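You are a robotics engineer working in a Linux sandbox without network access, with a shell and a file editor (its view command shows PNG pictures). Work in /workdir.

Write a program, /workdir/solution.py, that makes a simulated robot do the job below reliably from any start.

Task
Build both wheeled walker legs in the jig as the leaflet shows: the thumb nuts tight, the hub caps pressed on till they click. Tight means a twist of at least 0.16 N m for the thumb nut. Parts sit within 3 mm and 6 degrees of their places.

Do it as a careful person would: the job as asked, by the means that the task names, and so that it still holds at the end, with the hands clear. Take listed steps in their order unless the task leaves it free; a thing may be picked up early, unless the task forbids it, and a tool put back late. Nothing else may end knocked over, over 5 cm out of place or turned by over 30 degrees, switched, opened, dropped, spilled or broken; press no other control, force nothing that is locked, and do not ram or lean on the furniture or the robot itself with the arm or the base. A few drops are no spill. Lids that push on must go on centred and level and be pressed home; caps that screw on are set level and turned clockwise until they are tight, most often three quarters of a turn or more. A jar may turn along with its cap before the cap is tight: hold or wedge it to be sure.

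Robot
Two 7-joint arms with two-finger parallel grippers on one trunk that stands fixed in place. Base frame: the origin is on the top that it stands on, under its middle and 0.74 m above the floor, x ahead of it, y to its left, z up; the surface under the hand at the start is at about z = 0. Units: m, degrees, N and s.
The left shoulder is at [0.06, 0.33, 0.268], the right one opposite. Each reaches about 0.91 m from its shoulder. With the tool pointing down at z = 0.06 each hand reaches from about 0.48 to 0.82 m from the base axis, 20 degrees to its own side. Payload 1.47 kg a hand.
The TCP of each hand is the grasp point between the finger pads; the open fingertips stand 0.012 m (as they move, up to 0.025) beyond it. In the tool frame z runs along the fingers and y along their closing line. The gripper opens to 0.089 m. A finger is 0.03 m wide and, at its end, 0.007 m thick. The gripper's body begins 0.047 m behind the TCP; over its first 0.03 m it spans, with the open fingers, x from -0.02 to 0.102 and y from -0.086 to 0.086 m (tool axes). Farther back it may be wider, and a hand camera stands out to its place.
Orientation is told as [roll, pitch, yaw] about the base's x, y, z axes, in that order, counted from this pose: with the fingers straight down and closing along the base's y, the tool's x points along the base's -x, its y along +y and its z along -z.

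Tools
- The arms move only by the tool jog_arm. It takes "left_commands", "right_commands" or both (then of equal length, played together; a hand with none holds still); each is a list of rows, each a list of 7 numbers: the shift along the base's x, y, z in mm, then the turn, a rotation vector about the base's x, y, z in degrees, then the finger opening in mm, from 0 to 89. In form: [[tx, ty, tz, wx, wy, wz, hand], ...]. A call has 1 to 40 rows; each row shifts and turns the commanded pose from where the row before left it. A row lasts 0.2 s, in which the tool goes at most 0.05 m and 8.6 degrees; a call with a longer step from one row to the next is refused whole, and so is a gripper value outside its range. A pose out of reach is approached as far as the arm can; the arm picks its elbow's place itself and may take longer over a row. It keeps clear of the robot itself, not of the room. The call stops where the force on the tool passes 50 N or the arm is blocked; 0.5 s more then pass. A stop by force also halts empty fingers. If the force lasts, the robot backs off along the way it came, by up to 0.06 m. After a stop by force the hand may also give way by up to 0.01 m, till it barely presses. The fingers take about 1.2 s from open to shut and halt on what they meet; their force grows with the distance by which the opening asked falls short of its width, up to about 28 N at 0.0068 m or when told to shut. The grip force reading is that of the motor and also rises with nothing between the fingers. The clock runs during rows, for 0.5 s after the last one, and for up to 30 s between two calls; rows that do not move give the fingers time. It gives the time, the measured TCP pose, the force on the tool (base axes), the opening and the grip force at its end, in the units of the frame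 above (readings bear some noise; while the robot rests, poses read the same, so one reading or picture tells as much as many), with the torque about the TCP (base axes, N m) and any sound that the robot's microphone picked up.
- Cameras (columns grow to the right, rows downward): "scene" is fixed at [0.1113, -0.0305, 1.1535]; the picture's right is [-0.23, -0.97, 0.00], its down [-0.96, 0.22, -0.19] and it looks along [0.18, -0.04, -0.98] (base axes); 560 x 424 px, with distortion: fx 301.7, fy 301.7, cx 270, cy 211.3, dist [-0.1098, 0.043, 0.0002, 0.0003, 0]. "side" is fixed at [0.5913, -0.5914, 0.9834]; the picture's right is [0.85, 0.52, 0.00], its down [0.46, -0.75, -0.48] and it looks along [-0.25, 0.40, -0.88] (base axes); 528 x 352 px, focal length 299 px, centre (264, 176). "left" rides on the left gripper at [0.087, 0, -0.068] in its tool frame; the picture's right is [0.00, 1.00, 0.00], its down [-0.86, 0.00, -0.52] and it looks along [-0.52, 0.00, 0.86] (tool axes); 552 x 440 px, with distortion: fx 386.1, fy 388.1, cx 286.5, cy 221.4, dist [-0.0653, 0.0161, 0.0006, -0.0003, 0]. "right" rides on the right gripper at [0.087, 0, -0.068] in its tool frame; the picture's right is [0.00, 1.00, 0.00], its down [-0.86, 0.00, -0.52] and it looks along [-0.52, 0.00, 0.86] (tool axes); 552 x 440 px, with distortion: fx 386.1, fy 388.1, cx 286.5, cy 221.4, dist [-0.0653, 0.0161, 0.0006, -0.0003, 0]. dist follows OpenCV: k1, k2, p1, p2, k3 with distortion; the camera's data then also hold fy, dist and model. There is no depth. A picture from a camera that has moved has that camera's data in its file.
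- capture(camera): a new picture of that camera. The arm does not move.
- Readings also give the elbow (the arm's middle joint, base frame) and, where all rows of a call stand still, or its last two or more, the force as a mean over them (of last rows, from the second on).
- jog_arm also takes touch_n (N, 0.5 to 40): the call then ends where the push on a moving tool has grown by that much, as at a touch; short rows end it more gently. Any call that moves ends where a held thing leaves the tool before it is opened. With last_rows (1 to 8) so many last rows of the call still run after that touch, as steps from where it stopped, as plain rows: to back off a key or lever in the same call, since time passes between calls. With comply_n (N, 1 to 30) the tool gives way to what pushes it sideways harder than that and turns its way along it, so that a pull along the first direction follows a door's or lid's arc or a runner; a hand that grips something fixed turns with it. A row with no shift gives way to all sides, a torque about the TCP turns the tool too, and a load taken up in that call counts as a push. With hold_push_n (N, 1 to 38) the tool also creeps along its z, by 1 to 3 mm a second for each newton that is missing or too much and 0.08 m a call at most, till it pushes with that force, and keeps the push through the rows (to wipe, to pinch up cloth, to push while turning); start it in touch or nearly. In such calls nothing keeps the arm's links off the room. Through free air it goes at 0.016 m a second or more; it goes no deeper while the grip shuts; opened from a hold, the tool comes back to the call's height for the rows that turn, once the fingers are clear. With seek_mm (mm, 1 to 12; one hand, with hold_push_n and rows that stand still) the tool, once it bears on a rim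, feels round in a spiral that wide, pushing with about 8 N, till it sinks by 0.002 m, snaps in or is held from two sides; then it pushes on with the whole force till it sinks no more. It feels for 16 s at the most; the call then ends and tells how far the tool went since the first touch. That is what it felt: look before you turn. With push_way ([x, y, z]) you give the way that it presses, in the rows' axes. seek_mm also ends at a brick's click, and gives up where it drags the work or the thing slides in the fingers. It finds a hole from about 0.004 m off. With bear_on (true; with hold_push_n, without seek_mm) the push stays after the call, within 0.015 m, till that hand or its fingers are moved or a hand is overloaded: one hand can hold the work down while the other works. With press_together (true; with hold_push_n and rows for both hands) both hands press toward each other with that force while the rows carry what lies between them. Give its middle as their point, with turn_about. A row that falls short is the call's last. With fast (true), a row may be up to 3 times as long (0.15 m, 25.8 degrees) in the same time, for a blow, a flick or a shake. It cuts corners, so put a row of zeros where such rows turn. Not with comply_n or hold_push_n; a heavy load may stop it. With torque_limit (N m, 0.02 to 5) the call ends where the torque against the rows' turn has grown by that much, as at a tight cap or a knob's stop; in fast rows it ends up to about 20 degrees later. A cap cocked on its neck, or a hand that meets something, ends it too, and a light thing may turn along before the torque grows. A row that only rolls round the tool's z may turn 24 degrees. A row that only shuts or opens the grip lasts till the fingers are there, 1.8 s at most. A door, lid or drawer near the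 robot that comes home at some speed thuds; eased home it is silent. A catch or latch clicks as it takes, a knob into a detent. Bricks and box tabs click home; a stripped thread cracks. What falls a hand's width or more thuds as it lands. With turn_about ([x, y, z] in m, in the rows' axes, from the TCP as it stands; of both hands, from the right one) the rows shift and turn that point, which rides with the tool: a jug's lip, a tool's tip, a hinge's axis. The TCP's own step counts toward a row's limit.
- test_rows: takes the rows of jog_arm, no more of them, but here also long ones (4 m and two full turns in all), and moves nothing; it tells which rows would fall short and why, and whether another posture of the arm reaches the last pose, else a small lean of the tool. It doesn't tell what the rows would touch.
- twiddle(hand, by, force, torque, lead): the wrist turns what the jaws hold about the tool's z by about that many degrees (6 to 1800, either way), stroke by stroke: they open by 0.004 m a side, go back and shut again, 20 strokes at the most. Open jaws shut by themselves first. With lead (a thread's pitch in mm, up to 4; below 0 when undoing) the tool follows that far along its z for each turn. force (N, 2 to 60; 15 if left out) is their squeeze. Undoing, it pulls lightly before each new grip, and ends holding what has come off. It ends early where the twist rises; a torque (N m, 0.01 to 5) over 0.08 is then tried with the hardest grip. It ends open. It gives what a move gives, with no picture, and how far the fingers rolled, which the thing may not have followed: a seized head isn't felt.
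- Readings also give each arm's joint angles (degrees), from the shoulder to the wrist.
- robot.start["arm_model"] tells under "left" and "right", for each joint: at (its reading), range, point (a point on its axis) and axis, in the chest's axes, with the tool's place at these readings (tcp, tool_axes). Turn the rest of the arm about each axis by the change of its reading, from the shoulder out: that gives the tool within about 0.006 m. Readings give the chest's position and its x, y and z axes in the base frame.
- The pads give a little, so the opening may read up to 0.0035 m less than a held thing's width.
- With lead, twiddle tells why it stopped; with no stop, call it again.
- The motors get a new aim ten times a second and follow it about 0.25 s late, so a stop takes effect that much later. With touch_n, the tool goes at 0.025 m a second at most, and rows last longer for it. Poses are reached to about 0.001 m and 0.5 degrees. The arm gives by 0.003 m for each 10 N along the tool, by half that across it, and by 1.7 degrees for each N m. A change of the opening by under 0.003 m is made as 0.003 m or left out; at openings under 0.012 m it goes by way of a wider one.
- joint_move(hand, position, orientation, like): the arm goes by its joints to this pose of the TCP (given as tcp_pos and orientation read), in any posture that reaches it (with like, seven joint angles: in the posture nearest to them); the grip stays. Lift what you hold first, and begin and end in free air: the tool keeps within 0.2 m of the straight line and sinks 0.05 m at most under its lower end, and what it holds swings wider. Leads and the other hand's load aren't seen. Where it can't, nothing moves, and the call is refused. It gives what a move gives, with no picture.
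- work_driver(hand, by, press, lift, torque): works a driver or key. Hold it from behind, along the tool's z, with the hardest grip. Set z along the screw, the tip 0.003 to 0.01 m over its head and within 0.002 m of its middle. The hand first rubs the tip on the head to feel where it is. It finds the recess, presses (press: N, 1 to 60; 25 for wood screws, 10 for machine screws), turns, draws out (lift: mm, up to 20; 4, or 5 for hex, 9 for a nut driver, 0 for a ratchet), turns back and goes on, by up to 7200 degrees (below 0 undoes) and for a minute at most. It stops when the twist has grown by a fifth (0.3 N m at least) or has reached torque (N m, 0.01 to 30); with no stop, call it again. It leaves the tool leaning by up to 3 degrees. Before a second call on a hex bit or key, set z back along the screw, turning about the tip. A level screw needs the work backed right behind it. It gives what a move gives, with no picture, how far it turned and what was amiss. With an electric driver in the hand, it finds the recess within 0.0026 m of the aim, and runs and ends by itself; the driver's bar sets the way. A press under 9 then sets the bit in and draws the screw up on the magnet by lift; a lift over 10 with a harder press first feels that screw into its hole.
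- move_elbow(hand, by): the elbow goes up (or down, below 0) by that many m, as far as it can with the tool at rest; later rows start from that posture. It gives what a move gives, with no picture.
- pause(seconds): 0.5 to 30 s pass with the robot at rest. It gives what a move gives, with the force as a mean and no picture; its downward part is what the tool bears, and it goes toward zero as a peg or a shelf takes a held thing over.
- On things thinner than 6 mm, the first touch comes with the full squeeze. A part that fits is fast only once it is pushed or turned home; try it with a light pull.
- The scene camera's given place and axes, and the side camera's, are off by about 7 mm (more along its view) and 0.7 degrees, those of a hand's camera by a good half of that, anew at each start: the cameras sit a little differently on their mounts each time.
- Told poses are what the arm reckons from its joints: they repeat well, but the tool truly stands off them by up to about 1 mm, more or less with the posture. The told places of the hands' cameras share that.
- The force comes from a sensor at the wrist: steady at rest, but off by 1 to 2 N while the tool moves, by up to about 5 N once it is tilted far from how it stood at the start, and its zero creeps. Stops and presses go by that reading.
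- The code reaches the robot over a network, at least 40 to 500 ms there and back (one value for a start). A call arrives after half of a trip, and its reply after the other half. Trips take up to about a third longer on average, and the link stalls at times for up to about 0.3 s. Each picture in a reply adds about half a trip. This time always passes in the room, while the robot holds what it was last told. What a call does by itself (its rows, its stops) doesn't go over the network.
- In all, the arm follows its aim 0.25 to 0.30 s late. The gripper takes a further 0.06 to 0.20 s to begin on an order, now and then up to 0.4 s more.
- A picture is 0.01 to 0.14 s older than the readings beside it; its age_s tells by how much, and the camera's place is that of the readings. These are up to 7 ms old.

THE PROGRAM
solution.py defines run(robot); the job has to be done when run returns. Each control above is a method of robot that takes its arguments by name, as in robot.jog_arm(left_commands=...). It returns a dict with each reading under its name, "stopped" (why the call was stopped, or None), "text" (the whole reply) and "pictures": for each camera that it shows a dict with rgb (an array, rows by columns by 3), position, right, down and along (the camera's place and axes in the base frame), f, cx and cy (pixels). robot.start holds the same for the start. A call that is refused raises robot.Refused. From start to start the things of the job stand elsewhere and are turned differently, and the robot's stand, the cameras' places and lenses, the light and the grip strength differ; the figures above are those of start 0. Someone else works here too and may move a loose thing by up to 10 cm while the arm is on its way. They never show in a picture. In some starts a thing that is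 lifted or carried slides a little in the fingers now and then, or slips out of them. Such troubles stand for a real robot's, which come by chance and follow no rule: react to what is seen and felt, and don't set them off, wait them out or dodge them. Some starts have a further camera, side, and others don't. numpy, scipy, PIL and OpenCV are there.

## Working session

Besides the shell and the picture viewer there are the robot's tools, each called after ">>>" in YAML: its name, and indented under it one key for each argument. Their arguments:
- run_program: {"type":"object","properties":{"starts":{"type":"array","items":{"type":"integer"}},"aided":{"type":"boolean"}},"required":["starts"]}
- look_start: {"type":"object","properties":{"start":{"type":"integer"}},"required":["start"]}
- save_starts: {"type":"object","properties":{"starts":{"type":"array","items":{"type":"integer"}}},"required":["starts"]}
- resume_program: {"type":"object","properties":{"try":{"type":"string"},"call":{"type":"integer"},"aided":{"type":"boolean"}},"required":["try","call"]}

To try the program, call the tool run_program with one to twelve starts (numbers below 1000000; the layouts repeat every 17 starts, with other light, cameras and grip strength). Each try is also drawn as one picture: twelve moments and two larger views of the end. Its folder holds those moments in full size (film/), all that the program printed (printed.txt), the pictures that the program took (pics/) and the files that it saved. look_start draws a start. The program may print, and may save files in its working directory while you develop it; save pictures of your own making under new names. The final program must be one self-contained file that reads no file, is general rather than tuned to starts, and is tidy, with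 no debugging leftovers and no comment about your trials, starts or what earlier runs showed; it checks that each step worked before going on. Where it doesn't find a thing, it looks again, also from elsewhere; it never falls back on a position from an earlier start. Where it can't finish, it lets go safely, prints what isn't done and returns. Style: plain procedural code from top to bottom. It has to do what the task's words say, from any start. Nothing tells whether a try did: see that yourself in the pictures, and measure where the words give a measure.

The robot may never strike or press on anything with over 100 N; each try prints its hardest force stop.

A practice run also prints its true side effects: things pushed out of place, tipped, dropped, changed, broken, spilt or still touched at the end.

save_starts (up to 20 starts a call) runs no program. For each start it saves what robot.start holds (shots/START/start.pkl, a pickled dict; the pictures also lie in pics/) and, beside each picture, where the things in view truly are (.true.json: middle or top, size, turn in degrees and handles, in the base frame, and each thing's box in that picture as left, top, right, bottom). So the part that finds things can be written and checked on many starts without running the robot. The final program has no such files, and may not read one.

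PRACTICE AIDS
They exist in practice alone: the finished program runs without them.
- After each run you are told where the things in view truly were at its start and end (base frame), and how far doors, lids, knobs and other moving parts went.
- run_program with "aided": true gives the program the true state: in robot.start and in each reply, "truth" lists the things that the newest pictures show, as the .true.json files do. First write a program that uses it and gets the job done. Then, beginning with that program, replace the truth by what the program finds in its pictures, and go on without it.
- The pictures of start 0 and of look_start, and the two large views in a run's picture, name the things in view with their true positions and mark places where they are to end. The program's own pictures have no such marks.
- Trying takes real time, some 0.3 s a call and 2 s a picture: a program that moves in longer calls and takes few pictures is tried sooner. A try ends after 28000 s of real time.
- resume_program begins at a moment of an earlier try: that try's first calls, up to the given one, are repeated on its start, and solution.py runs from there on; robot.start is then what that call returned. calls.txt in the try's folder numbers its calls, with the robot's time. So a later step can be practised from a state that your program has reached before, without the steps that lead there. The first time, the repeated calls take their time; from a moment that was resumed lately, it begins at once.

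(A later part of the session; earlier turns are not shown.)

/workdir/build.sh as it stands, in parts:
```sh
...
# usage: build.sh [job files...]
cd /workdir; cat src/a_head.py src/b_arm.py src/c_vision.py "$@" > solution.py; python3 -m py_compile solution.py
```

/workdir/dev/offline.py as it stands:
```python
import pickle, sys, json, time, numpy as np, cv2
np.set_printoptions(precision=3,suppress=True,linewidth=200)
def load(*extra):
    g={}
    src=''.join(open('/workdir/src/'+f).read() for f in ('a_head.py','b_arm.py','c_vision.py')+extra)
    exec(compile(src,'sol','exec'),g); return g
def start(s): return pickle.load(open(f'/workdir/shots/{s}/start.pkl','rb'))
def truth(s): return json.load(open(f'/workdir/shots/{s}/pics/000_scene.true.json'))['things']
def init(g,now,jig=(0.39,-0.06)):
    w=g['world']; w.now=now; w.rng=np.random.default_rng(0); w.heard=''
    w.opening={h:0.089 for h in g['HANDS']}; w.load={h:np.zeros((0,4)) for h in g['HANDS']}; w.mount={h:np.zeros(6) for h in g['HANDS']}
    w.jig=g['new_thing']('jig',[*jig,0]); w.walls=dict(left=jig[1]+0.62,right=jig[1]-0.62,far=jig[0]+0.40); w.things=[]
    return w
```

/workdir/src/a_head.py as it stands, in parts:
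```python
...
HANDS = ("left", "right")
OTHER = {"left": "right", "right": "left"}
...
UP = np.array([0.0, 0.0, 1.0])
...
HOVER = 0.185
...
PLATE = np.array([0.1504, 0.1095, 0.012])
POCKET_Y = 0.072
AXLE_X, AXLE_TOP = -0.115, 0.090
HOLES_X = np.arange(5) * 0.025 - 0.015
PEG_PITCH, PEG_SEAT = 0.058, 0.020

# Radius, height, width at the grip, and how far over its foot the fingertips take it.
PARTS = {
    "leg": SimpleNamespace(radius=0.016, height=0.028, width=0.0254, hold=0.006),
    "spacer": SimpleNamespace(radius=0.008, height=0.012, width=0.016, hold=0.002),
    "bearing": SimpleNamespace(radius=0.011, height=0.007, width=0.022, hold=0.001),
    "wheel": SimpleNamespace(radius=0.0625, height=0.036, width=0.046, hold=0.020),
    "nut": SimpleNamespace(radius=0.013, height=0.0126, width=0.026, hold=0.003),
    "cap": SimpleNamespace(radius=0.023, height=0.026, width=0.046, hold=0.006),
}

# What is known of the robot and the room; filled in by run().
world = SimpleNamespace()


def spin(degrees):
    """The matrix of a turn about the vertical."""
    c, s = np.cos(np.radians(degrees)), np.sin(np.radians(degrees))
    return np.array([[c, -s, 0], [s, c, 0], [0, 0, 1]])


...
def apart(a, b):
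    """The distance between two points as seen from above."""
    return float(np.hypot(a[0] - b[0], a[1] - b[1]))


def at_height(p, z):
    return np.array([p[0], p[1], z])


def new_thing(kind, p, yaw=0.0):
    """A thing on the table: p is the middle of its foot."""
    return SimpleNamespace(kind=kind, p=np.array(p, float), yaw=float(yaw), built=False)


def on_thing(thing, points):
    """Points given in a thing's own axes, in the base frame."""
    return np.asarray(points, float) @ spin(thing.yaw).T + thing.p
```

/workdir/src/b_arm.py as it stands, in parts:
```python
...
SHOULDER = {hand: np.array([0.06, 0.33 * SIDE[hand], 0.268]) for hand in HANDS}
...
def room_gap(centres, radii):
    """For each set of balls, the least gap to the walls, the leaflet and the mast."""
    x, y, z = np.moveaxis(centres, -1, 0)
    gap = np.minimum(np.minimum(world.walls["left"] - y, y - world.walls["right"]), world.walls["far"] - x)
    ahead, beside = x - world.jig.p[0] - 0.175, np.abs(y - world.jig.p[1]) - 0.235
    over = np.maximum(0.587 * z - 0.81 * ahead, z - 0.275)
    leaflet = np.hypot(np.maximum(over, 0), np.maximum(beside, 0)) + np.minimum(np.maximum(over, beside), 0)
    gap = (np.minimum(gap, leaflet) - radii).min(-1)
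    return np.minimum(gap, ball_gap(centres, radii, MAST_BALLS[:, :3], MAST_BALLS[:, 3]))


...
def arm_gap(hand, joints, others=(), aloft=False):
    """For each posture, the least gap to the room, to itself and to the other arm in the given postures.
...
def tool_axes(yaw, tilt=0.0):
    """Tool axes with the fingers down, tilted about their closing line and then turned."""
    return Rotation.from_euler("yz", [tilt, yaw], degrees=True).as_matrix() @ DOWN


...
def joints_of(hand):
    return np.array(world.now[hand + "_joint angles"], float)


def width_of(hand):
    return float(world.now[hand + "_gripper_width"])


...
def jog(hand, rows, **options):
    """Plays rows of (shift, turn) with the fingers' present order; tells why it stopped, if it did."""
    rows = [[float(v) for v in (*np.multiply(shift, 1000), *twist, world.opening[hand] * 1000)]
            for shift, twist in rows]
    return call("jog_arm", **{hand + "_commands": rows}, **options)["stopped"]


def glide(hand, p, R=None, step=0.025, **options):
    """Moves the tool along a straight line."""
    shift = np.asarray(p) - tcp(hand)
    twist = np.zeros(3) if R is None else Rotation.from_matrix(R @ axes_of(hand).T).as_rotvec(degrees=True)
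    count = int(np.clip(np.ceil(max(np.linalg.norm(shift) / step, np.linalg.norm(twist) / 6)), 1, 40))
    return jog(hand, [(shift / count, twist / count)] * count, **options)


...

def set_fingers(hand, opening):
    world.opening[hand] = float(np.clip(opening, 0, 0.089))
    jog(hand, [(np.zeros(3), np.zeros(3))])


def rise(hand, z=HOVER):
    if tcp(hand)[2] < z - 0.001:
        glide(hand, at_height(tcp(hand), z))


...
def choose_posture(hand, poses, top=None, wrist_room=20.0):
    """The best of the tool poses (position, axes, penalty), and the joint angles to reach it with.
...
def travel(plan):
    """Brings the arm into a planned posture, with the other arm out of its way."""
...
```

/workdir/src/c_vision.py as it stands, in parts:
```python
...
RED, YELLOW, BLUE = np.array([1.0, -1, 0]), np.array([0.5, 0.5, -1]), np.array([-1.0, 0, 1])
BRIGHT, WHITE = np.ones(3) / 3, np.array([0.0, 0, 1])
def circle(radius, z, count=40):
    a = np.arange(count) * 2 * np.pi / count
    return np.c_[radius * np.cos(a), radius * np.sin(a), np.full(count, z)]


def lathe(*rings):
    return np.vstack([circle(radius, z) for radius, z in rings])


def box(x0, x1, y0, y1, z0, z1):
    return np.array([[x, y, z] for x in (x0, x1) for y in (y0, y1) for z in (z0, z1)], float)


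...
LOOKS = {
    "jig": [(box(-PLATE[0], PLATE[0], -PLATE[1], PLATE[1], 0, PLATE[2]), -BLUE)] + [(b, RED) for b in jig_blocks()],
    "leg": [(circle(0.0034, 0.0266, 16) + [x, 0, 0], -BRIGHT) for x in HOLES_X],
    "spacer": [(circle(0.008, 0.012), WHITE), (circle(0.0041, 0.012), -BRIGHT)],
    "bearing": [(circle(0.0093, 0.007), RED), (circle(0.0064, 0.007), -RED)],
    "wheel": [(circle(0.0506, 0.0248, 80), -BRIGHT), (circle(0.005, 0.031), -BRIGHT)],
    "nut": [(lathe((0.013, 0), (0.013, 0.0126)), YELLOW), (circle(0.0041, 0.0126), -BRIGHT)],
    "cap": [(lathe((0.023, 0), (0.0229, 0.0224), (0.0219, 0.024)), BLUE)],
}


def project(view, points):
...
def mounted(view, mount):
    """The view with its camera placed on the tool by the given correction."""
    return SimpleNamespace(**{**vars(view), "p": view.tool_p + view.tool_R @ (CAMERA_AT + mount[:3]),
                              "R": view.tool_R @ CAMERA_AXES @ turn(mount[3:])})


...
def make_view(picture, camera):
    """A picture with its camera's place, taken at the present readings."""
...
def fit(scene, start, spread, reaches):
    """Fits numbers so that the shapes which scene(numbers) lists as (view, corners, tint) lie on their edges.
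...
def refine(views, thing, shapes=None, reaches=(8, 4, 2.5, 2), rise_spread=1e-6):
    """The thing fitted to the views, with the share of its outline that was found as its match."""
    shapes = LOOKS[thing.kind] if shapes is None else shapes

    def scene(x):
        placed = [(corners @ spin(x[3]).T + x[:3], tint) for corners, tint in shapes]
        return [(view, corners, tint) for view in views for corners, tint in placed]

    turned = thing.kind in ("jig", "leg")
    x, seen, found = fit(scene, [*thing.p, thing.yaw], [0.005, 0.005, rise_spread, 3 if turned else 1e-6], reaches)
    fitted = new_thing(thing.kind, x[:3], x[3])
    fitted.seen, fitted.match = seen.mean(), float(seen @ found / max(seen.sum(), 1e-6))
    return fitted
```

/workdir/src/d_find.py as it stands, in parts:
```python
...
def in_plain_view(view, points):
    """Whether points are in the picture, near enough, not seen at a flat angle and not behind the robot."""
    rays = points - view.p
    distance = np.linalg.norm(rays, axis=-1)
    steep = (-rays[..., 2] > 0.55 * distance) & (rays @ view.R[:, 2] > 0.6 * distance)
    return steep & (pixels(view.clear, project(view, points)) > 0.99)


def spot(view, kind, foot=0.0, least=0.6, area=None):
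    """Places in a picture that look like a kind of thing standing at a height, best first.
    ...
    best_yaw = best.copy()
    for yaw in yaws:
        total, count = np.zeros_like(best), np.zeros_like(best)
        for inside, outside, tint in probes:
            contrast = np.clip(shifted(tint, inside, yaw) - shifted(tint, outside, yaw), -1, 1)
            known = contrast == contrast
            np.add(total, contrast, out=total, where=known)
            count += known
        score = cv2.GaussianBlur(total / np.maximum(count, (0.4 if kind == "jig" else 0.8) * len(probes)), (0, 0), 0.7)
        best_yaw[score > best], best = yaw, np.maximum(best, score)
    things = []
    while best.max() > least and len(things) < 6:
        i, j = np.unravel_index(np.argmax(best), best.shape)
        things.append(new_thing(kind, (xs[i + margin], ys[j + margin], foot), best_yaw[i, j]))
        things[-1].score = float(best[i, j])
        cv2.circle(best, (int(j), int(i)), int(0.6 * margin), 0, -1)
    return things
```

```bash
cd /workdir; python3 - <<'E'
s=open('src/a_head.py').read()
s=s.replace("""PEG_PITCH, PEG_SEAT = 0.058, 0.020

# Radius, height, width at the grip, and how far over its foot the fingertips take it.
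PARTS = {
    "leg": SimpleNamespace(radius=0.016, height=0.028, width=0.0254, hold=0.006),
    "spacer": SimpleNamespace(radius=0.008, height=0.012, width=0.016, hold=0.002),
    "bearing": SimpleNamespace(radius=0.011, height=0.007, width=0.022, hold=0.001),
    "wheel": SimpleNamespace(radius=0.0625, height=0.036, width=0.046, hold=0.020),
    "nut": SimpleNamespace(radius=0.013, height=0.0126, width=0.026, hold=0.003),
    "cap": SimpleNamespace(radius=0.023, height=0.026, width=0.046, hold=0.006),
}
""","""PEG_PITCH, PEG_SEAT = 0.058, 0.020

# The table's edges, from the middle of the jig, which is screwed to it; walls stand at all but the near one.
TABLE_NEAR, TABLE_FAR, TABLE_SIDE = -0.44, 0.40, 0.632

# How many there are, radius, height, width at the grip, and how far over its foot the fingertips take it.
PARTS = {
    "leg": SimpleNamespace(count=2, radius=0.016, height=0.028, width=0.0254, hold=0.005),
    "spacer": SimpleNamespace(count=2, radius=0.008, height=0.012, width=0.016, hold=0.003),
    "bearing": SimpleNamespace(count=4, radius=0.011, height=0.007, width=0.022, hold=0.002),
    "wheel": SimpleNamespace(count=2, radius=0.0625, height=0.036, width=0.046, hold=0.023),
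    "nut": SimpleNamespace(count=2, radius=0.013, height=0.0126, width=0.026, hold=0.003),
    "cap": SimpleNamespace(count=2, radius=0.023, height=0.026, width=0.046, hold=0.008),
    "board": SimpleNamespace(count=2, radius=0.0275, height=0.012),
}

# The leaflet's steps, each with the height at which the part's foot ends.
STEPS = [("leg", 0.012), ("spacer", 0.040), ("bearing", 0.052), ("wheel", 0.054),
         ("bearing", 0.085), ("nut", 0.092), ("cap", 0.084)]
""")
s=s.replace("""    return np.asarray(points, float) @ spin(thing.yaw).T + thing.p
""","""    return np.asarray(points, float) @ spin(thing.yaw).T + thing.p


def seen_from(thing, points):
    \"\"\"Points given in the base frame, in a thing's own axes.\"\"\"
    return (np.asarray(points, float) - thing.p) @ spin(thing.yaw)
""")
open('src/a_head.py','w').write(s)

s=open('src/b_arm.py').read()
a=s.index("    x, y, z = np.moveaxis(centres, -1, 0)\n    gap = np.minimum(np.minimum(world.walls")
b=s.index("    leaflet = np.hypot")
s=s[:a]+"""    gap = np.minimum(TABLE_SIDE - np.abs(centres[..., 1] - world.jig.p[1]), TABLE_FAR + world.jig.p[0] - centres[..., 0])
    x, y, z = np.moveaxis(seen_from(world.leaflet, centres), -1, 0)
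    over, beside = np.maximum(0.587 * z - 0.81 * x, z - 0.27), np.abs(y) - world.leaflet.half_width
"""+s[b:]
open('src/b_arm.py','w').write(s)

s=open('src/c_vision.py').read()
s=s.replace("""    "cap": [(lathe((0.023, 0), (0.0229, 0.0224), (0.0219, 0.024)), BLUE)],
""","""    "cap": [(lathe((0.023, 0), (0.0229, 0.0224), (0.0219, 0.024)), BLUE)],
    "board": [(box(-0.085, 0.085, -0.0275, 0.0275, 0, 0.012), -BLUE)],
    "leaflet": [(np.array([[x, y, z] for x, z in ((0, 0.002), (0.188, 0.265)) for y in (-0.21, 0.21)]), BRIGHT)],
""")
s=s.replace("""turned = thing.kind in ("jig", "leg")""","""turned = thing.kind in ("jig", "leg", "board", "leaflet")""")
open('src/c_vision.py','w').write(s)

s=open('src/d_find.py').read()
s=s.replace("""(0.4 if kind == "jig" else 0.8)""","""(0.4 if kind == "jig" else 0.9)""")
open('src/d_find.py','w').write(s)

s=open('dev/offline.py').read()
s=s.replace("w.walls=dict(left=jig[1]+0.62,right=jig[1]-0.62,far=jig[0]+0.40); ","w.leaflet=g['new_thing']('leaflet',[jig[0]+0.17,jig[1],0]); w.leaflet.half_width=0.30; ")
s+='''
JIGS={0:(.389,-.16),1:(.389,-.06),2:(.389,-.11),3:(.339,-.01),4:(.339,-.11),5:(.339,-.01),6:(.339,-.11),7:(.389,-.06),8:(.389,-.06),9:(.339,-.01),10:(.239,.09),11:(.339,-.01),12:(.389,-.16),13:(.339,-.06),14:(.389,-.06),15:(.389,-.16),16:(.389,-.06)}
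NAME={'walker leg':'leg','spacer':'spacer','ball bearing':'bearing','walker wheel':'wheel','thumb nut':'nut','hub cap':'cap','left parts board':'board','right parts board':'board'}
def alltruth(s):
    import glob
    T={}
    for f in glob.glob(f'/workdir/shots/{s}/pics/*.true.json'):
        for t in json.load(open(f))['things']: T[(t['name'],tuple(t['centre']))]=t
    return list(T.values())
def setup(g,s):
    w=init(g,start(s),JIGS[s%17]); T=alltruth(s)
    L=[t for t in T if 'leaflet' in t['name']][0]
    w.leaflet=g['new_thing']('leaflet',[L['centre'][0]-0.0965,L['centre'][1],0],L['yaw']+90); w.leaflet.half_width=0.22
    w.things=[g['new_thing'](NAME[t['name']],[*t['centre'][:2],t['foot_top_z'][0]],t['yaw']+(90 if 'leg' in t['name'] else 0)) for t in T if t['name'] in NAME]
    return w
'''
open('dev/offline.py','w').write(s)
E
cat > dev/t11.py <<'E'
from offline import *
g=load(); globals().update(g)
for s in range(17):
    w=setup(g,s)
    print(s,'jig',np.round(w.jig.p[:2],3),len(w.things),[np.round(arm_gap(h,joints_of(h),[joints_of(OTHER[h])]),3) for h in HANDS])
    T=w.things+[new_thing('axle',on_thing(w.jig,(AXLE_X,y,0.04))) for y in (-POCKET_Y,POCKET_Y)]
    for t in T:
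        if t.kind not in ('board','leg'):
            out=[];cs=[]
            for h in (HANDS if t.p[1]>0 else HANDS[::-1]):
                w.opening[h]=0.05
                p=t.p+UP*0.03
                b=choose_posture(h,[(p,tool_axes(y),0) for y in range(0,360,15)],HOVER)
                cs.append(99 if b is None else b.cost)
                out.append(f"{h[0]} "+('-' if b is None else f"c{b.cost:.1f} g{b.gap*1000:.0f} {np.round(b.joints).astype(int).tolist()}"))
                if cs[-1]<3: break
            if min(cs)>3: print('    ',t.kind,np.round(t.p[:2],3),' | '.join(out))
E
cd dev; time python3 t11.py
```

```text
0 jig [ 0.389 -0.16 ] 15 [array([0.072]), array([0.176])]
1 jig [ 0.389 -0.06 ] 15 [array([0.171]), array([0.135])]
2 jig [ 0.389 -0.11 ] 15 [array([0.123]), array([0.125])]
     cap [0.135 0.044] l - | r -
3 jig [ 0.339 -0.01 ] 15 [array([0.178]), array([0.006])]
     cap [ 0.195 -0.359] r c4.4 g34 [51, -48, -33, 157, 154, -68, -82] | l -
4 jig [ 0.339 -0.11 ] 15 [array([0.122]), array([0.136])]
5 jig [ 0.339 -0.01 ] 15 [array([0.178]), array([0.089])]
     cap [ 0.214 -0.376] r c4.4 g52 [45, -42, -37, 154, 154, -65, -2] | l -
6 jig [ 0.339 -0.11 ] 15 [array([0.122]), array([0.134])]
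7 jig [ 0.389 -0.06 ] 15 [array([0.167]), array([0.183])]
8 jig [ 0.389 -0.06 ] 15 [array([0.173]), array([0.078])]
9 jig [ 0.339 -0.01 ] 15 [array([0.178]), array([0.127])]
     wheel [0.211 0.404] l c3.6 g83 [70, 56, -134, 155, -142, -75, 59] | r -
10 jig [0.239 0.09 ] 15 [array([0.13]), array([0.008])]
     wheel [0.121 0.452] l c5.0 g34 [-19, -41, -25, 156, 162, -63, -105] | r -
     bearing [ 0.205 -0.373] r c3.8 g50 [9, -33, -16, 153, 170, -59, -104] | l -
     cap [-0.002  0.232] l - | r -
     axle [0.124 0.018] l c4.5 g18 [82, -27, -4, 150, -2, 57, 95] | r c4.6 g18 [93, -20, -13, 144, -5, 56, 69]
11 jig [ 0.339 -0.01 ] 15 [array([0.178]), array([0.046])]
     wheel [0.214 0.426] l c3.2 g61 [62, 56, -131, 153, -140, -76, -23] | r -
12 jig [ 0.389 -0.16 ] 15 [array([0.072]), array([0.18])]
13 jig [ 0.339 -0.06 ] 15 [array([0.161]), array([0.095])]
     wheel [0.196 0.369] l c4.6 g47 [18, -37, -20, 155, 166, -61, -111] | r -
     nut [0.087 0.221] l - | r -
14 jig [ 0.389 -0.06 ] 15 [array([0.173]), array([0.144])]
15 jig [ 0.389 -0.16 ] 15 [array([0.073]), array([0.149])]
16 jig [ 0.389 -0.06 ] 15 [array([0.174]), array([0.092])]
     wheel [0.25  0.386] l c3.2 g57 [72, 58, -127, 151, -136, -78, 66] | r -
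real	0m43.087s
user	0m41.417s
sys	0m1.816s
```

```bash
cd /workdir; cat >> src/d_find.py <<'E'
def find_jig(views):
    """The jig, from the picture that shows it best."""
    area = [0.1, -0.4], [0.7, 0.4]
    seen = [(jig.score + 0.1 * (view.camera in HANDS), k, jig)
            for k, view in enumerate(views) for jig in spot(view, "jig", least=0.8, area=area)[:1]]
    if not seen:
        return None
    _, k, jig = max(seen)
    if views[k].camera in HANDS:
        jig = refine(views[k:k + 1], jig, reaches=(12, 8, 4, 2.5), rise_spread=0.006)
    return new_thing("jig", at_height(jig.p, 0), jig.yaw)


def find_leaflet(views):
    """The leaflet behind the jig; where the views leave its place in doubt, it counts as wider."""
    guesses = [new_thing("leaflet", on_thing(world.jig, (x, y, 0)))
               for x in (0.175, 0.195) for y in np.arange(-0.1, 0.11, 0.02)]
    fits = [refine(views, guess, reaches=(14, 8, 4, 2.5)) for guess in guesses if views]
    fits = sorted((f for f in fits if f.match > 0.5), key=lambda f: -f.match)
    if fits and all(f.match < fits[0].match - 0.04 for f in fits if apart(f.p, fits[0].p) > 0.02):
        fits[0].half_width = 0.222
        return fits[0]
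    leaflet = new_thing("leaflet", on_thing(world.jig, (0.17, 0, 0)))
    leaflet.half_width = 0.30
    return leaflet


# ---------------------------------------------------------------- knowing where things lie

def loose(kind):
    return [thing for thing in world.things if thing.kind == kind and not thing.built]


def missing(kind):
    return PARTS[kind].count - sum(thing.kind == kind for thing in world.things)


def over_jig(points, margin=0.0):
    return (np.abs(seen_from(world.jig, points)[..., :2]) < PLATE[:2] + margin).all(-1)


def on_table(points, margin=0.0):
    """Whether points lie over the table, and not over the leaflet or the robot's feet."""
    x, y, _ = np.moveaxis(points - world.jig.p, -1, 0)
    inside = (x > TABLE_NEAR + margin) & (x < TABLE_FAR - margin) & (np.abs(y) < TABLE_SIDE - margin)
    u, v, _ = np.moveaxis(seen_from(world.leaflet, points), -1, 0)
    inside &= (u < -margin) | (np.abs(v) > 0.21 + margin)
    for foot, radius in ((SHOULDER["left"], 0.06), (SHOULDER["right"], 0.06), (np.zeros(3), 0.04)):
        inside &= np.linalg.norm((points - foot)[..., :2], axis=-1) > radius + margin
    return inside


def behind_leaflet(view, points):
    """Whether the leaflet stands between the camera and points."""
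    way = view.p + np.linspace(0.3, 1, 15).reshape(-1, *[1] * np.ndim(points)) * (points - view.p)
    x, y, z = np.moveaxis(seen_from(world.leaflet, way), -1, 0)
    return ((np.abs(y) < 0.215) & (z < 0.27) & (0.587 * z < 0.81 * x + 0.005)).any(0)


def rim_of(thing, margin=0.0):
    """Points round a thing, at its top."""
    part, half = PARTS[thing.kind], {"leg": 0.12, "board": 0.06}.get(thing.kind, 0)
    ring = circle(part.radius + margin, part.height, 12)
    return on_thing(thing, ring + np.sign(ring) * [half, 0, 0])


def shows(view, thing):
    rim = rim_of(thing, 0.006)
    return in_plain_view(view, rim).all() and not behind_leaflet(view, rim).any()


def sightings(view, kind, foot, area=None):
    """The things of a kind that a hand's picture shows beyond doubt."""
    things = []
    for guess in spot(view, kind, foot, 0.72, area):
        if on_table(guess.p) and not behind_leaflet(view, guess.p):
            thing = refine([view], guess)
            if thing.match > (0.85 if kind == "leg" else 0.6) and thing.seen > 0.7:
                things.append(thing)
    return things


def notice(view):
    """Brings the list of things up to date with a hand's picture."""
    for kind in ("board", "leg", "wheel", "cap", "nut", "bearing", "spacer"):
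        fresh = []
        if kind in ("bearing", "spacer"):
            pegs = [on_thing(board, (k * PEG_PITCH, 0, PEG_SEAT)) for board in loose("board") for k in (-1, 0, 1)]
            for peg in pegs:
                fresh += sightings(view, kind, PEG_SEAT, (peg[:2] - 0.008, peg[:2] + 0.008))[:1]
        else:
            fresh = [thing for thing in sightings(view, kind, 0.0) if not over_jig(thing.p)]
        for thing in loose(kind):
            replaced = any(apart(thing.p, other.p) < 2 * PARTS[kind].radius for other in fresh)
            if replaced or (shows(view, thing) and refine([view], thing).match < 0.45):
                world.things.remove(thing)
        world.things += fresh
        for thing in loose(kind)[:max(-missing(kind), 0)]:
            world.things.remove(thing)


# ---------------------------------------------------------------- looking round

def best_plan(hands, poses, **options):
    plans = [choose_posture(hand, poses, **options) for hand in hands]
    return min((plan for plan in plans if plan), key=lambda plan: plan.cost, default=None)


def calibrate(hand):
    """Finds how the camera sits on a hand from views of the jig all round, and gives those views."""
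    views = []
    set_fingers(hand, 0.089)
    for z, first in ((HOVER, 0), (0.09, 60)):
        for yaw in range(first, 360, 120):
            poses = [(on_thing(world.jig, (x, y, z)), tool_axes(yaw + more), 20 * abs(x + 0.04) + abs(more) / 15)
                     for x in (-0.04, -0.01, 0.02) for y in (-0.02, 0.02) for more in (-30, -15, 0, 15, 30)]
            plan = choose_posture(hand, poses, top=HOVER)
            if plan and travel(plan) and not glide(hand, plan.p, plan.R, touch_n=None):
                views.append(look(hand))
    rise(hand)
    if len(views) < 3:
        raise Stuck(f"the {hand} hand cannot look at the jig")

    def scene(x):
        placed = [(corners @ spin(x[8]).T + [x[6], x[7], 0], tint) for corners, tint in LOOKS["jig"]]
        return [(moved, corners, tint) for moved in (mounted(view, x[:6]) for view in views) for corners, tint in placed]

    spread = [0.006] * 3 + [0.012] * 3 + [0.006, 0.006, 1.0]
    x, seen, found = fit(scene, [*np.zeros(6), *world.jig.p[:2], world.jig.yaw], spread, (20, 14, 9, 5, 3, 2, 2))
    if seen @ found < 0.6 * seen.sum():
        raise Stuck(f"the {hand} camera's views do not fit the jig")
    world.mount[hand], world.jig = x[:6], new_thing("jig", (x[6], x[7], 0), x[8])
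    return [mounted(view, x[:6]) for view in views]


def survey(kinds, views, near=None, rounds=18):
    """Looks at the parts of the table that the views show least, until no thing of these kinds is missing."""
    grid = np.dstack([*np.mgrid[-0.42:0.4:0.03, -0.6:0.61:0.03], np.zeros((28, 41))]).reshape(-1, 3) + world.jig.p
    grid = grid[on_table(grid, 0.01)]
    if near is None:
        x, y, _ = (grid - world.jig.p).T
        likely = np.exp(-(x / 0.3) ** 4 - (y / 0.55) ** 4) * ~over_jig(grid) + 0.01
    else:
        likely = np.exp(-np.sum((grid - near)[:, :2] ** 2, 1) / 0.15 ** 2) + 0.02
    stands = [(at_height(p, z), tool_axes(yaw)) for p in grid[::7] for z in (0.22, 0.29) for yaw in range(0, 360, 30)]
    aims = np.array([p - R[:, 0] * 0.3 * (p[2] - 0.15) for p, R in stands])
    covers = np.exp(-(np.sum((aims[:, None] - grid)[..., :2] ** 2, 2) / 0.15 ** 2) ** 2)
    for _ in range(rounds):
        sought = [kind for kind in kinds if missing(kind) > 0]
        if not sought:
            return
        ring = circle(0.09 if {"leg", "board", "wheel"} & set(sought) else 0.03, 0.02, 8) + grid[:, None]
        times = sum((in_plain_view(view, ring) & ~behind_leaflet(view, ring)).all(1) for view in views)
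        gain = covers @ (likely * 0.1 ** times)
        gain /= gain.max()
        plan = None
        for least in (0.75, 0.45, 0.2):
            good = np.flatnonzero(gain > least)
            plan = plan or best_plan(HANDS, [(*stands[k], 8 * (1 - gain[k])) for k in good])
        if plan is None:
            return
        likely = likely * (1 - 0.5 * np.exp(-np.sum((grid - plan.p)[:, :2] ** 2, 1) / 0.12 ** 2))
        set_fingers(plan.hand, 0.089)
        if travel(plan):
            views.append(look(plan.hand))
            notice(views[-1])


E
python3 - <<'E'
s=open('/workdir/src/a_head.py').read()
s=s.replace('''world = SimpleNamespace()

''','''world = SimpleNamespace()


class Stuck(Exception):
    """The job cannot go on."""

''')
s=s.replace("""    return SimpleNamespace(kind=kind, p=np.array(p, float), yaw=float(yaw), built=False)
""","""    return Thing(kind=kind, p=np.array(p, float), yaw=float(yaw), built=False)
""")
s=s.replace('''class Stuck(Exception):''','''class Thing(SimpleNamespace):
    """A record that equals only itself."""
    __eq__, __ne__, __hash__ = object.__eq__, object.__ne__, object.__hash__


class Stuck(Exception):''')
open('/workdir/src/a_head.py','w').write(s)
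s=open('/workdir/src/d_find.py').read()
s=s.replace(", touch_n=None","")
open('/workdir/src/d_find.py','w').write(s)
s=open('/workdir/src/b_arm.py').read()
s=s.replace('''def set_fingers(hand, opening):
    world.opening[hand] = float(np.clip(opening, 0, 0.089))
    jog(hand, [(np.zeros(3), np.zeros(3))])
''','''def set_fingers(hand, opening):
    world.opening[hand] = float(np.clip(opening, 0, 0.089))
    if abs(width_of(hand) - world.opening[hand]) > 0.0015:
        jog(hand, [(np.zeros(3), np.zeros(3))])
''')
open('/workdir/src/b_arm.py','w').write(s)
E
cat > src/z_dev.py <<'E'
# ================================================================ development hooks
import pickle, time, os
np.set_printoptions(precision=4, suppress=True, linewidth=200)
NAME = {'walker leg': 'leg', 'spacer': 'spacer', 'ball bearing': 'bearing', 'walker wheel': 'wheel', 'thumb nut': 'nut',
        'hub cap': 'cap', 'left parts board': 'board', 'right parts board': 'board'}
DEV = SimpleNamespace(n=0, calls=0, truth=[], t0=time.time())


def log(*a):
    print(f"[{DEV.calls} t{world.now.get('clock', 0):.0f} r{time.time() - DEV.t0:.0f}]", *a, flush=True)


def mm(v):
    return np.round(np.asarray(v, float) * 1000, 2).tolist()


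_call = call
def call(name, **arguments):
    DEV.calls += 1
    r = _call(name, **arguments)
    extra = {k: v for k, v in r.items() if not k.startswith(('left_', 'right_', 'chest', 'head')) and k not in ('text', 'clock', 'pictures', 'truth', 'stopped')}
    if r['stopped'] or extra:
        log('   ', name, 'stopped:', r['stopped'], extra)
    return r


def look(hand):
    call("pause", seconds=0.5)
    DEV.calls += 1
    r = world.robot.capture(camera=hand)
    DEV.truth = r.get('truth', [])
    v = make_view(r["pictures"][hand], hand)
    v.n = DEV.calls
    d = dict(vars(v)); d['rgb'] = r["pictures"][hand]['rgb']; d['clear'] = np.packbits(v.clear > 0); d['truth'] = DEV.truth
    d['now'] = {k: x for k, x in world.now.items() if k not in ('pictures', 'arm_model')}
    if SAVE_VIEWS:
        pickle.dump(d, open(f'view_{DEV.calls:04d}.pkl', 'wb'))
    return v


def true_of(thing):
    c = [t for t in DEV.truth if NAME.get(t['name']) == thing.kind]
    if not c:
        return None
    t = min(c, key=lambda t: apart(t['centre'], thing.p))
    return f"true {t['centre'][:2]} z{t['foot_top_z']} tilt {t['tilt']} yaw {t['yaw']}"


def plain(x):
    if isinstance(x, SimpleNamespace):
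        return ('ns', type(x).__name__, {k: plain(v) for k, v in vars(x).items()})
    if isinstance(x, list):
        return [plain(v) for v in x]
    if isinstance(x, dict):
        return {k: plain(v) for k, v in x.items()}
    return x


def unplain(x):
    if isinstance(x, tuple) and x and isinstance(x[0], str) and x[0] == 'ns':
        return (Thing if x[1] == 'Thing' else SimpleNamespace)(**{k: unplain(v) for k, v in x[2].items()})
    if isinstance(x, list):
        return [unplain(v) for v in x]
    if isinstance(x, dict):
        return {k: unplain(v) for k, v in x.items()}
    return x


def checkpoint(tag):
    log('CHECKPOINT', tag)
    state = {k: plain(v) for k, v in vars(world).items() if k not in ('robot', 'now', 'heard')}
    pickle.dump((DEV.calls, state), open(f'state_{tag}.pkl', 'wb'))


def restore(robot, path):
    DEV.calls, state = pickle.load(open(path, 'rb'))
    vars(world).update({k: unplain(v) for k, v in state.items()})
    world.robot, world.now, world.heard = robot, robot.start, ''


SAVE_VIEWS = True
E
cat > src/x_test.py <<'E'
def run(robot):
    world.robot, world.now, world.heard = robot, robot.start, ""
    world.rng, world.things = np.random.default_rng(0), []
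    world.opening = {hand: 0.089 for hand in HANDS}
    world.load = {hand: np.zeros((0, 4)) for hand in HANDS}
    world.mount = {hand: np.zeros(6) for hand in HANDS}
    world.jig = find_jig([make_view(picture, camera) for camera, picture in robot.start["pictures"].items()])
    world.leaflet = find_leaflet([])
    log('jig', world.jig.p)
    views = []
    for hand in HANDS:
        views += calibrate(hand)
        log(hand, len(views), mm(world.mount[hand][:3]), np.degrees(world.mount[hand][3:]), mm(world.jig.p), world.jig.yaw)
    world.leaflet = find_leaflet(views)
    log('leaflet', vars(world.leaflet))
    for view in views:
        notice(view)
    log({k: missing(k) for k in PARTS})
    survey(list(PARTS), views)
    log(len(views), {k: missing(k) for k in PARTS})
    for t in world.things:
        print(t.kind, mm(t.p), round(t.yaw, 1), round(t.match, 2))
    checkpoint('surveyed')
E
cat > build.sh <<'E'
#!/bin/sh
# usage: build.sh [job files...]
cd /workdir; cat src/a_head.py src/b_arm.py src/c_vision.py src/d_find.py "$@" > solution.py; python3 -m py_compile solution.py
E
./build.sh src/z_dev.py src/x_test.py
```

```text
(no output)
```

>>> run_program:
  starts: [1]
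  aided: true

```text
start 1: the program ran to its end; ended at 148 s after 77 calls; force stops 0; side effects: none; picture: runs/006_start1/film.png
truly, at the start (base frame, m): walker leg middle [0.397, -0.22, 0.045], turned -88.0 degrees; spacer middle [0.443, 0.304, 0.026], turned -90.0 degrees; ball bearing middle [0.444, 0.362, 0.024], turned -90.0 degrees; walker wheel middle [0.206, 0.231, 0.018], turned -154.0 degrees; ball bearing middle [0.444, 0.42, 0.024], turned -90.0 degrees; walker leg middle [0.423, -0.298, 0.045], turned -87.0 degrees; spacer middle [0.435, -0.371, 0.026], turned -94.0 degrees; ball bearing middle [0.431, -0.429, 0.024], turned -94.0 degrees; walker wheel middle [0.398, 0.141, 0.018], turned -117.0 degrees; ball bearing middle [0.426, -0.487, 0.024], turned -94.0 degrees; thumb nut middle [0.217, 0.089, 0.006], turned 112.0 degrees; hub cap middle [0.677, 0.299, 0.013], turned 150.0 degrees; thumb nut middle [0.271, -0.474, 0.006], turned -174.0 degrees; hub cap middle [0.548, -0.374, 0.013], turned -5.0 degrees; walker leaflet middle [0.679, -0.06, 0.133], turned -90.0 degrees; right parts board middle [0.431, -0.429, 0.013], turned -94.0 degrees
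truly, at the end (base frame, m): walker leg middle [0.397, -0.22, 0.045], turned -88.0 degrees; spacer middle [0.443, 0.304, 0.026], turned -90.0 degrees; ball bearing middle [0.444, 0.362, 0.024], turned -90.0 degrees; walker wheel middle [0.206, 0.231, 0.018], turned -154.0 degrees; ball bearing middle [0.444, 0.42, 0.024], turned -90.0 degrees; walker leg middle [0.423, -0.298, 0.045], turned -87.0 degrees; spacer middle [0.435, -0.371, 0.026], turned -94.0 degrees; ball bearing middle [0.431, -0.429, 0.024], turned -94.0 degrees; walker wheel middle [0.398, 0.141, 0.018], turned -117.0 degrees; ball bearing middle [0.426, -0.487, 0.024], turned -94.0 degrees; thumb nut middle [0.217, 0.089, 0.006], turned 112.0 degrees; hub cap middle [0.677, 0.299, 0.013], turned 150.0 degrees; thumb nut middle [0.271, -0.474, 0.006], turned -174.0 degrees; hub cap middle [0.548, -0.374, 0.013], turned -5.0 degrees; left parts board middle [0.444, 0.362, 0.013], turned -90.0 degrees; right parts board middle [0.431, -0.429, 0.013], turned -94.0 degrees
120.0]}
[22 t38 r57]     jog_arm stopped: None {"left joints allow a turn about the tool's z of": [270.0, -120.0]}
[25 t45 r70]     jog_arm stopped: None {"left joints allow a turn about the tool's z of": [40.0, -340.0]}
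[28 t49 r76]     jog_arm stopped: None {"left joints allow a turn about the tool's z of": [40.0, -340.0]}
[28 t49 r77] left 6 [5.97, -2.09, -5.74] [-0.4125 -0.058   0.1261] [389.83, -60.21, 0.0] -0.19450686501132333
[31 t63 r99]     jog_arm stopped: None {"right joints allow a turn about the tool's z of": [350.0, -30.0]}
[35 t72 r113]     jog_arm stopped: None {"right joints allow a turn about the tool's z of": [110.0, -280.0]}
[39 t78 r124]     jog_arm stopped: None {"right joints allow a turn about the tool's z of": [240.0, -150.0]}
[43 t86 r136]     jog_arm stopped: None {"right joints allow a turn about the tool's z of": [30.0, -320.0]}
[46 t90 r142]     jog_arm stopped: None {"right joints allow a turn about the tool's z of": [40.0, -320.0]}
[48 t95 r149]     jog_arm stopped: None {"right joints allow a turn about the tool's z of": [130.0, -220.0]}
[51 t98 r156]     jog_arm stopped: None {"right joints allow a turn about the tool's z of": [170.0, -220.0]}
[53 t104 r164]     jog_arm stopped: None {"right joints allow a turn about the tool's z of": [250.0, -100.0]}
[56 t107 r169]     jog_arm stopped: None {"right joints allow a turn about the tool's z of": [290.0, -100.0]}
[56 t107 r169] right 12 [4.26, 2.74, -8.37] [-0.2804 -0.428   0.1898] [389.81, -60.2, 0.0] -0.2038630086683397
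[56 t107 r169] leaflet {'kind': 'leaflet', 'p': array([ 0.5598, -0.0608,  0.    ]), 'yaw': 0.0, 'built': False, 'half_width': 0.3}
[56 t107 r174] {'leg': 1, 'spacer': 2, 'bearing': 4, 'wheel': 2, 'nut': 1, 'cap': 2, 'board': 2}
[77 t148 r245] 19 {'leg': 0, 'spacer': 0, 'bearing': 0, 'wheel': 0, 'nut': 0, 'cap': 0, 'board': 0}
leg [397.64, -219.72, -0.0] 2.2 1.0
wheel [397.3, 141.38, 0.0] -0.0 1.0
nut [270.19, -473.74, -0.0] 0.0 0.89
board [443.42, 362.25, -0.0] 89.4 0.88
wheel [205.34, 231.58, 0.0] -0.0 1.0
nut [215.26, 88.25, 0.0] 0.0 0.97
spacer [442.59, 303.56, 20.0] -0.0 1.0
board [430.66, -428.74, -0.0] 85.8 0.8
leg [423.54, -297.51, -0.0] 2.5 0.97
cap [548.44, -374.52, -0.0] -0.0 0.91
spacer [435.84, -371.11, 20.0] -0.0 1.0
cap [676.76, 298.5, -0.0] -0.0 0.99
bearing [443.42, 362.11, 20.0] -0.0 1.0
bearing [443.89, 420.12, 20.0] 0.0 1.0
bearing [425.98, -486.39, 20.0] -0.0 0.84
bearing [430.87, -428.78, 20.0] 0.0 0.91
[77 t148 r245] CHECKPOINT surveyed
```

```bash
cd /workdir; cat >> dev/offline.py <<'E'

def getview(g,path,mount=None):
    from types import SimpleNamespace
    d=pickle.load(open(path,'rb')); d['raw']=d['rgb']
    d['rgb']=cv2.GaussianBlur(np.asarray(d['rgb'],np.float32),(0,0),0.6)
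    d['clear']=np.unpackbits(d['clear'])[:d['rgb'].shape[0]*d['rgb'].shape[1]].reshape(d['rgb'].shape[:2]).astype(np.float32)
    v=SimpleNamespace(**d)
    return g['mounted'](v,mount[v.camera]) if mount else v
def getstate(g,path):
    from types import SimpleNamespace
    def un(x):
        if isinstance(x,tuple) and x and isinstance(x[0],str) and x[0]=='ns': return (g['Thing'] if x[1]=='Thing' else SimpleNamespace)(**{k:un(v) for k,v in x[2].items()})
        if isinstance(x,list): return [un(v) for v in x]
        if isinstance(x,dict): return {k:un(v) for k,v in x.items()}
        return x
    n,st=pickle.load(open(path,'rb')); vars(g['world']).update({k:un(v) for k,v in st.items()}); return g['world']
def draw(g,v,shapes,scale=1,crop=None,gamma=0.8,mask=True,dots=True):
    im=np.ascontiguousarray(v.raw[:,:,::-1]).copy(); im=(255*(im/255.)**gamma).astype(np.uint8)
    if mask: im[v.clear<0.5,0]=np.minimum(im[v.clear<0.5,0].astype(int)+60,255)
    x0,y0=0,0
    if crop is not None:
        c,r=crop; x0,y0=int(c[0]-r),int(c[1]-r); im=cv2.copyMakeBorder(im,300,300,300,300,0)[y0+300:y0+300+2*r,x0+300:x0+300+2*r]
    im=cv2.resize(im,None,fx=scale,fy=scale,interpolation=cv2.INTER_CUBIC)
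    for corners in shapes:
        wts,_=g['outline'](v,corners); uv=(g['project'](v,wts@corners)-[x0,y0]+0.5)*scale-0.5
        for p in uv:
            if np.abs(p).max()<5000: cv2.circle(im,(int(round(p[0]*8)),int(round(p[1]*8))),8,(0,255,0),-1,cv2.LINE_AA,3)
    cv2.putText(im,str(v.n),(3,14),0,0.5,(0,255,255),1)
    return im
def sheet(ims,cols,out='/workdir/pics/m0.png'):
    H=max(i.shape[0] for i in ims);W=max(i.shape[1] for i in ims)
    ims=[cv2.copyMakeBorder(i,0,H-i.shape[0],0,W-i.shape[1],0) for i in ims]
    while len(ims)%cols: ims.append(ims[0]*0)
    cv2.imwrite(out,np.vstack([np.hstack(ims[k:k+cols]) for k in range(0,len(ims),cols)]))
E
cat > dev/t17.py <<'E'
from offline import *
import glob
g=load('d_find.py'); globals().update(g)
w=getstate(g,'../runs/006_start1/state_surveyed.pkl')
V=[getview(g,f,w.mount) for f in sorted(glob.glob('../runs/006_start1/view_*.pkl'))]
guesses = [new_thing("leaflet", on_thing(world.jig, (x, y, 0))) for x in (0.175, 0.195) for y in np.arange(-0.1, 0.11, 0.02)]
fits = [refine(V[:12], guess, reaches=(14, 8, 4, 2.5)) for guess in guesses]
for f in fits: print(f.p,round(f.yaw,1),round(f.match,2),round(f.seen,2))
L=new_thing('leaflet',(0.679-0.0965,-0.06,0))
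sh=[on_thing(L,c) for c,_ in LOOKS['leaflet']]+[on_thing(w.jig,c) for c,_ in LOOKS['jig']]
sheet([draw(g,v,sh,0.7) for v in V],4)
E
cd dev; python3 t17.py
```

```text
[ 0.586 -0.156  0.   ] -0.2 0.86 0.02
[ 0.586 -0.135  0.   ] -0.2 0.86 0.02
[ 0.587 -0.118  0.   ] -0.2 0.91 0.02
[ 0.587 -0.101  0.   ] -0.2 1.0 0.02
[ 0.587 -0.081  0.   ] -0.2 1.0 0.02
[ 0.587 -0.061  0.   ] -0.1 1.0 0.02
[ 0.587 -0.041  0.   ] -0.2 1.0 0.02
[ 0.587 -0.021  0.   ] -0.1 1.0 0.02
[ 0.587 -0.001  0.   ] -0.3 1.0 0.02
[0.587 0.029 0.   ] -0.1 0.86 0.02
[0.587 0.034 0.   ] -0.2 0.86 0.02
[ 0.586 -0.154  0.   ] -0.2 0.86 0.02
[ 0.586 -0.141  0.   ] -0.2 0.81 0.02
[ 0.587 -0.118  0.   ] -0.2 0.91 0.02
[ 0.587 -0.101  0.   ] -0.2 1.0 0.02
[ 0.587 -0.081  0.   ] -0.2 1.0 0.02
[ 0.587 -0.061  0.   ] -0.2 1.0 0.02
[ 0.587 -0.041  0.   ] -0.2 1.0 0.02
[ 0.587 -0.021  0.   ] -0.2 1.0 0.02
[ 0.587 -0.001  0.   ] -0.3 1.0 0.02
[0.587 0.029 0.   ] -0.2 0.86 0.02
[0.587 0.034 0.   ] -0.2 0.92 0.02
```

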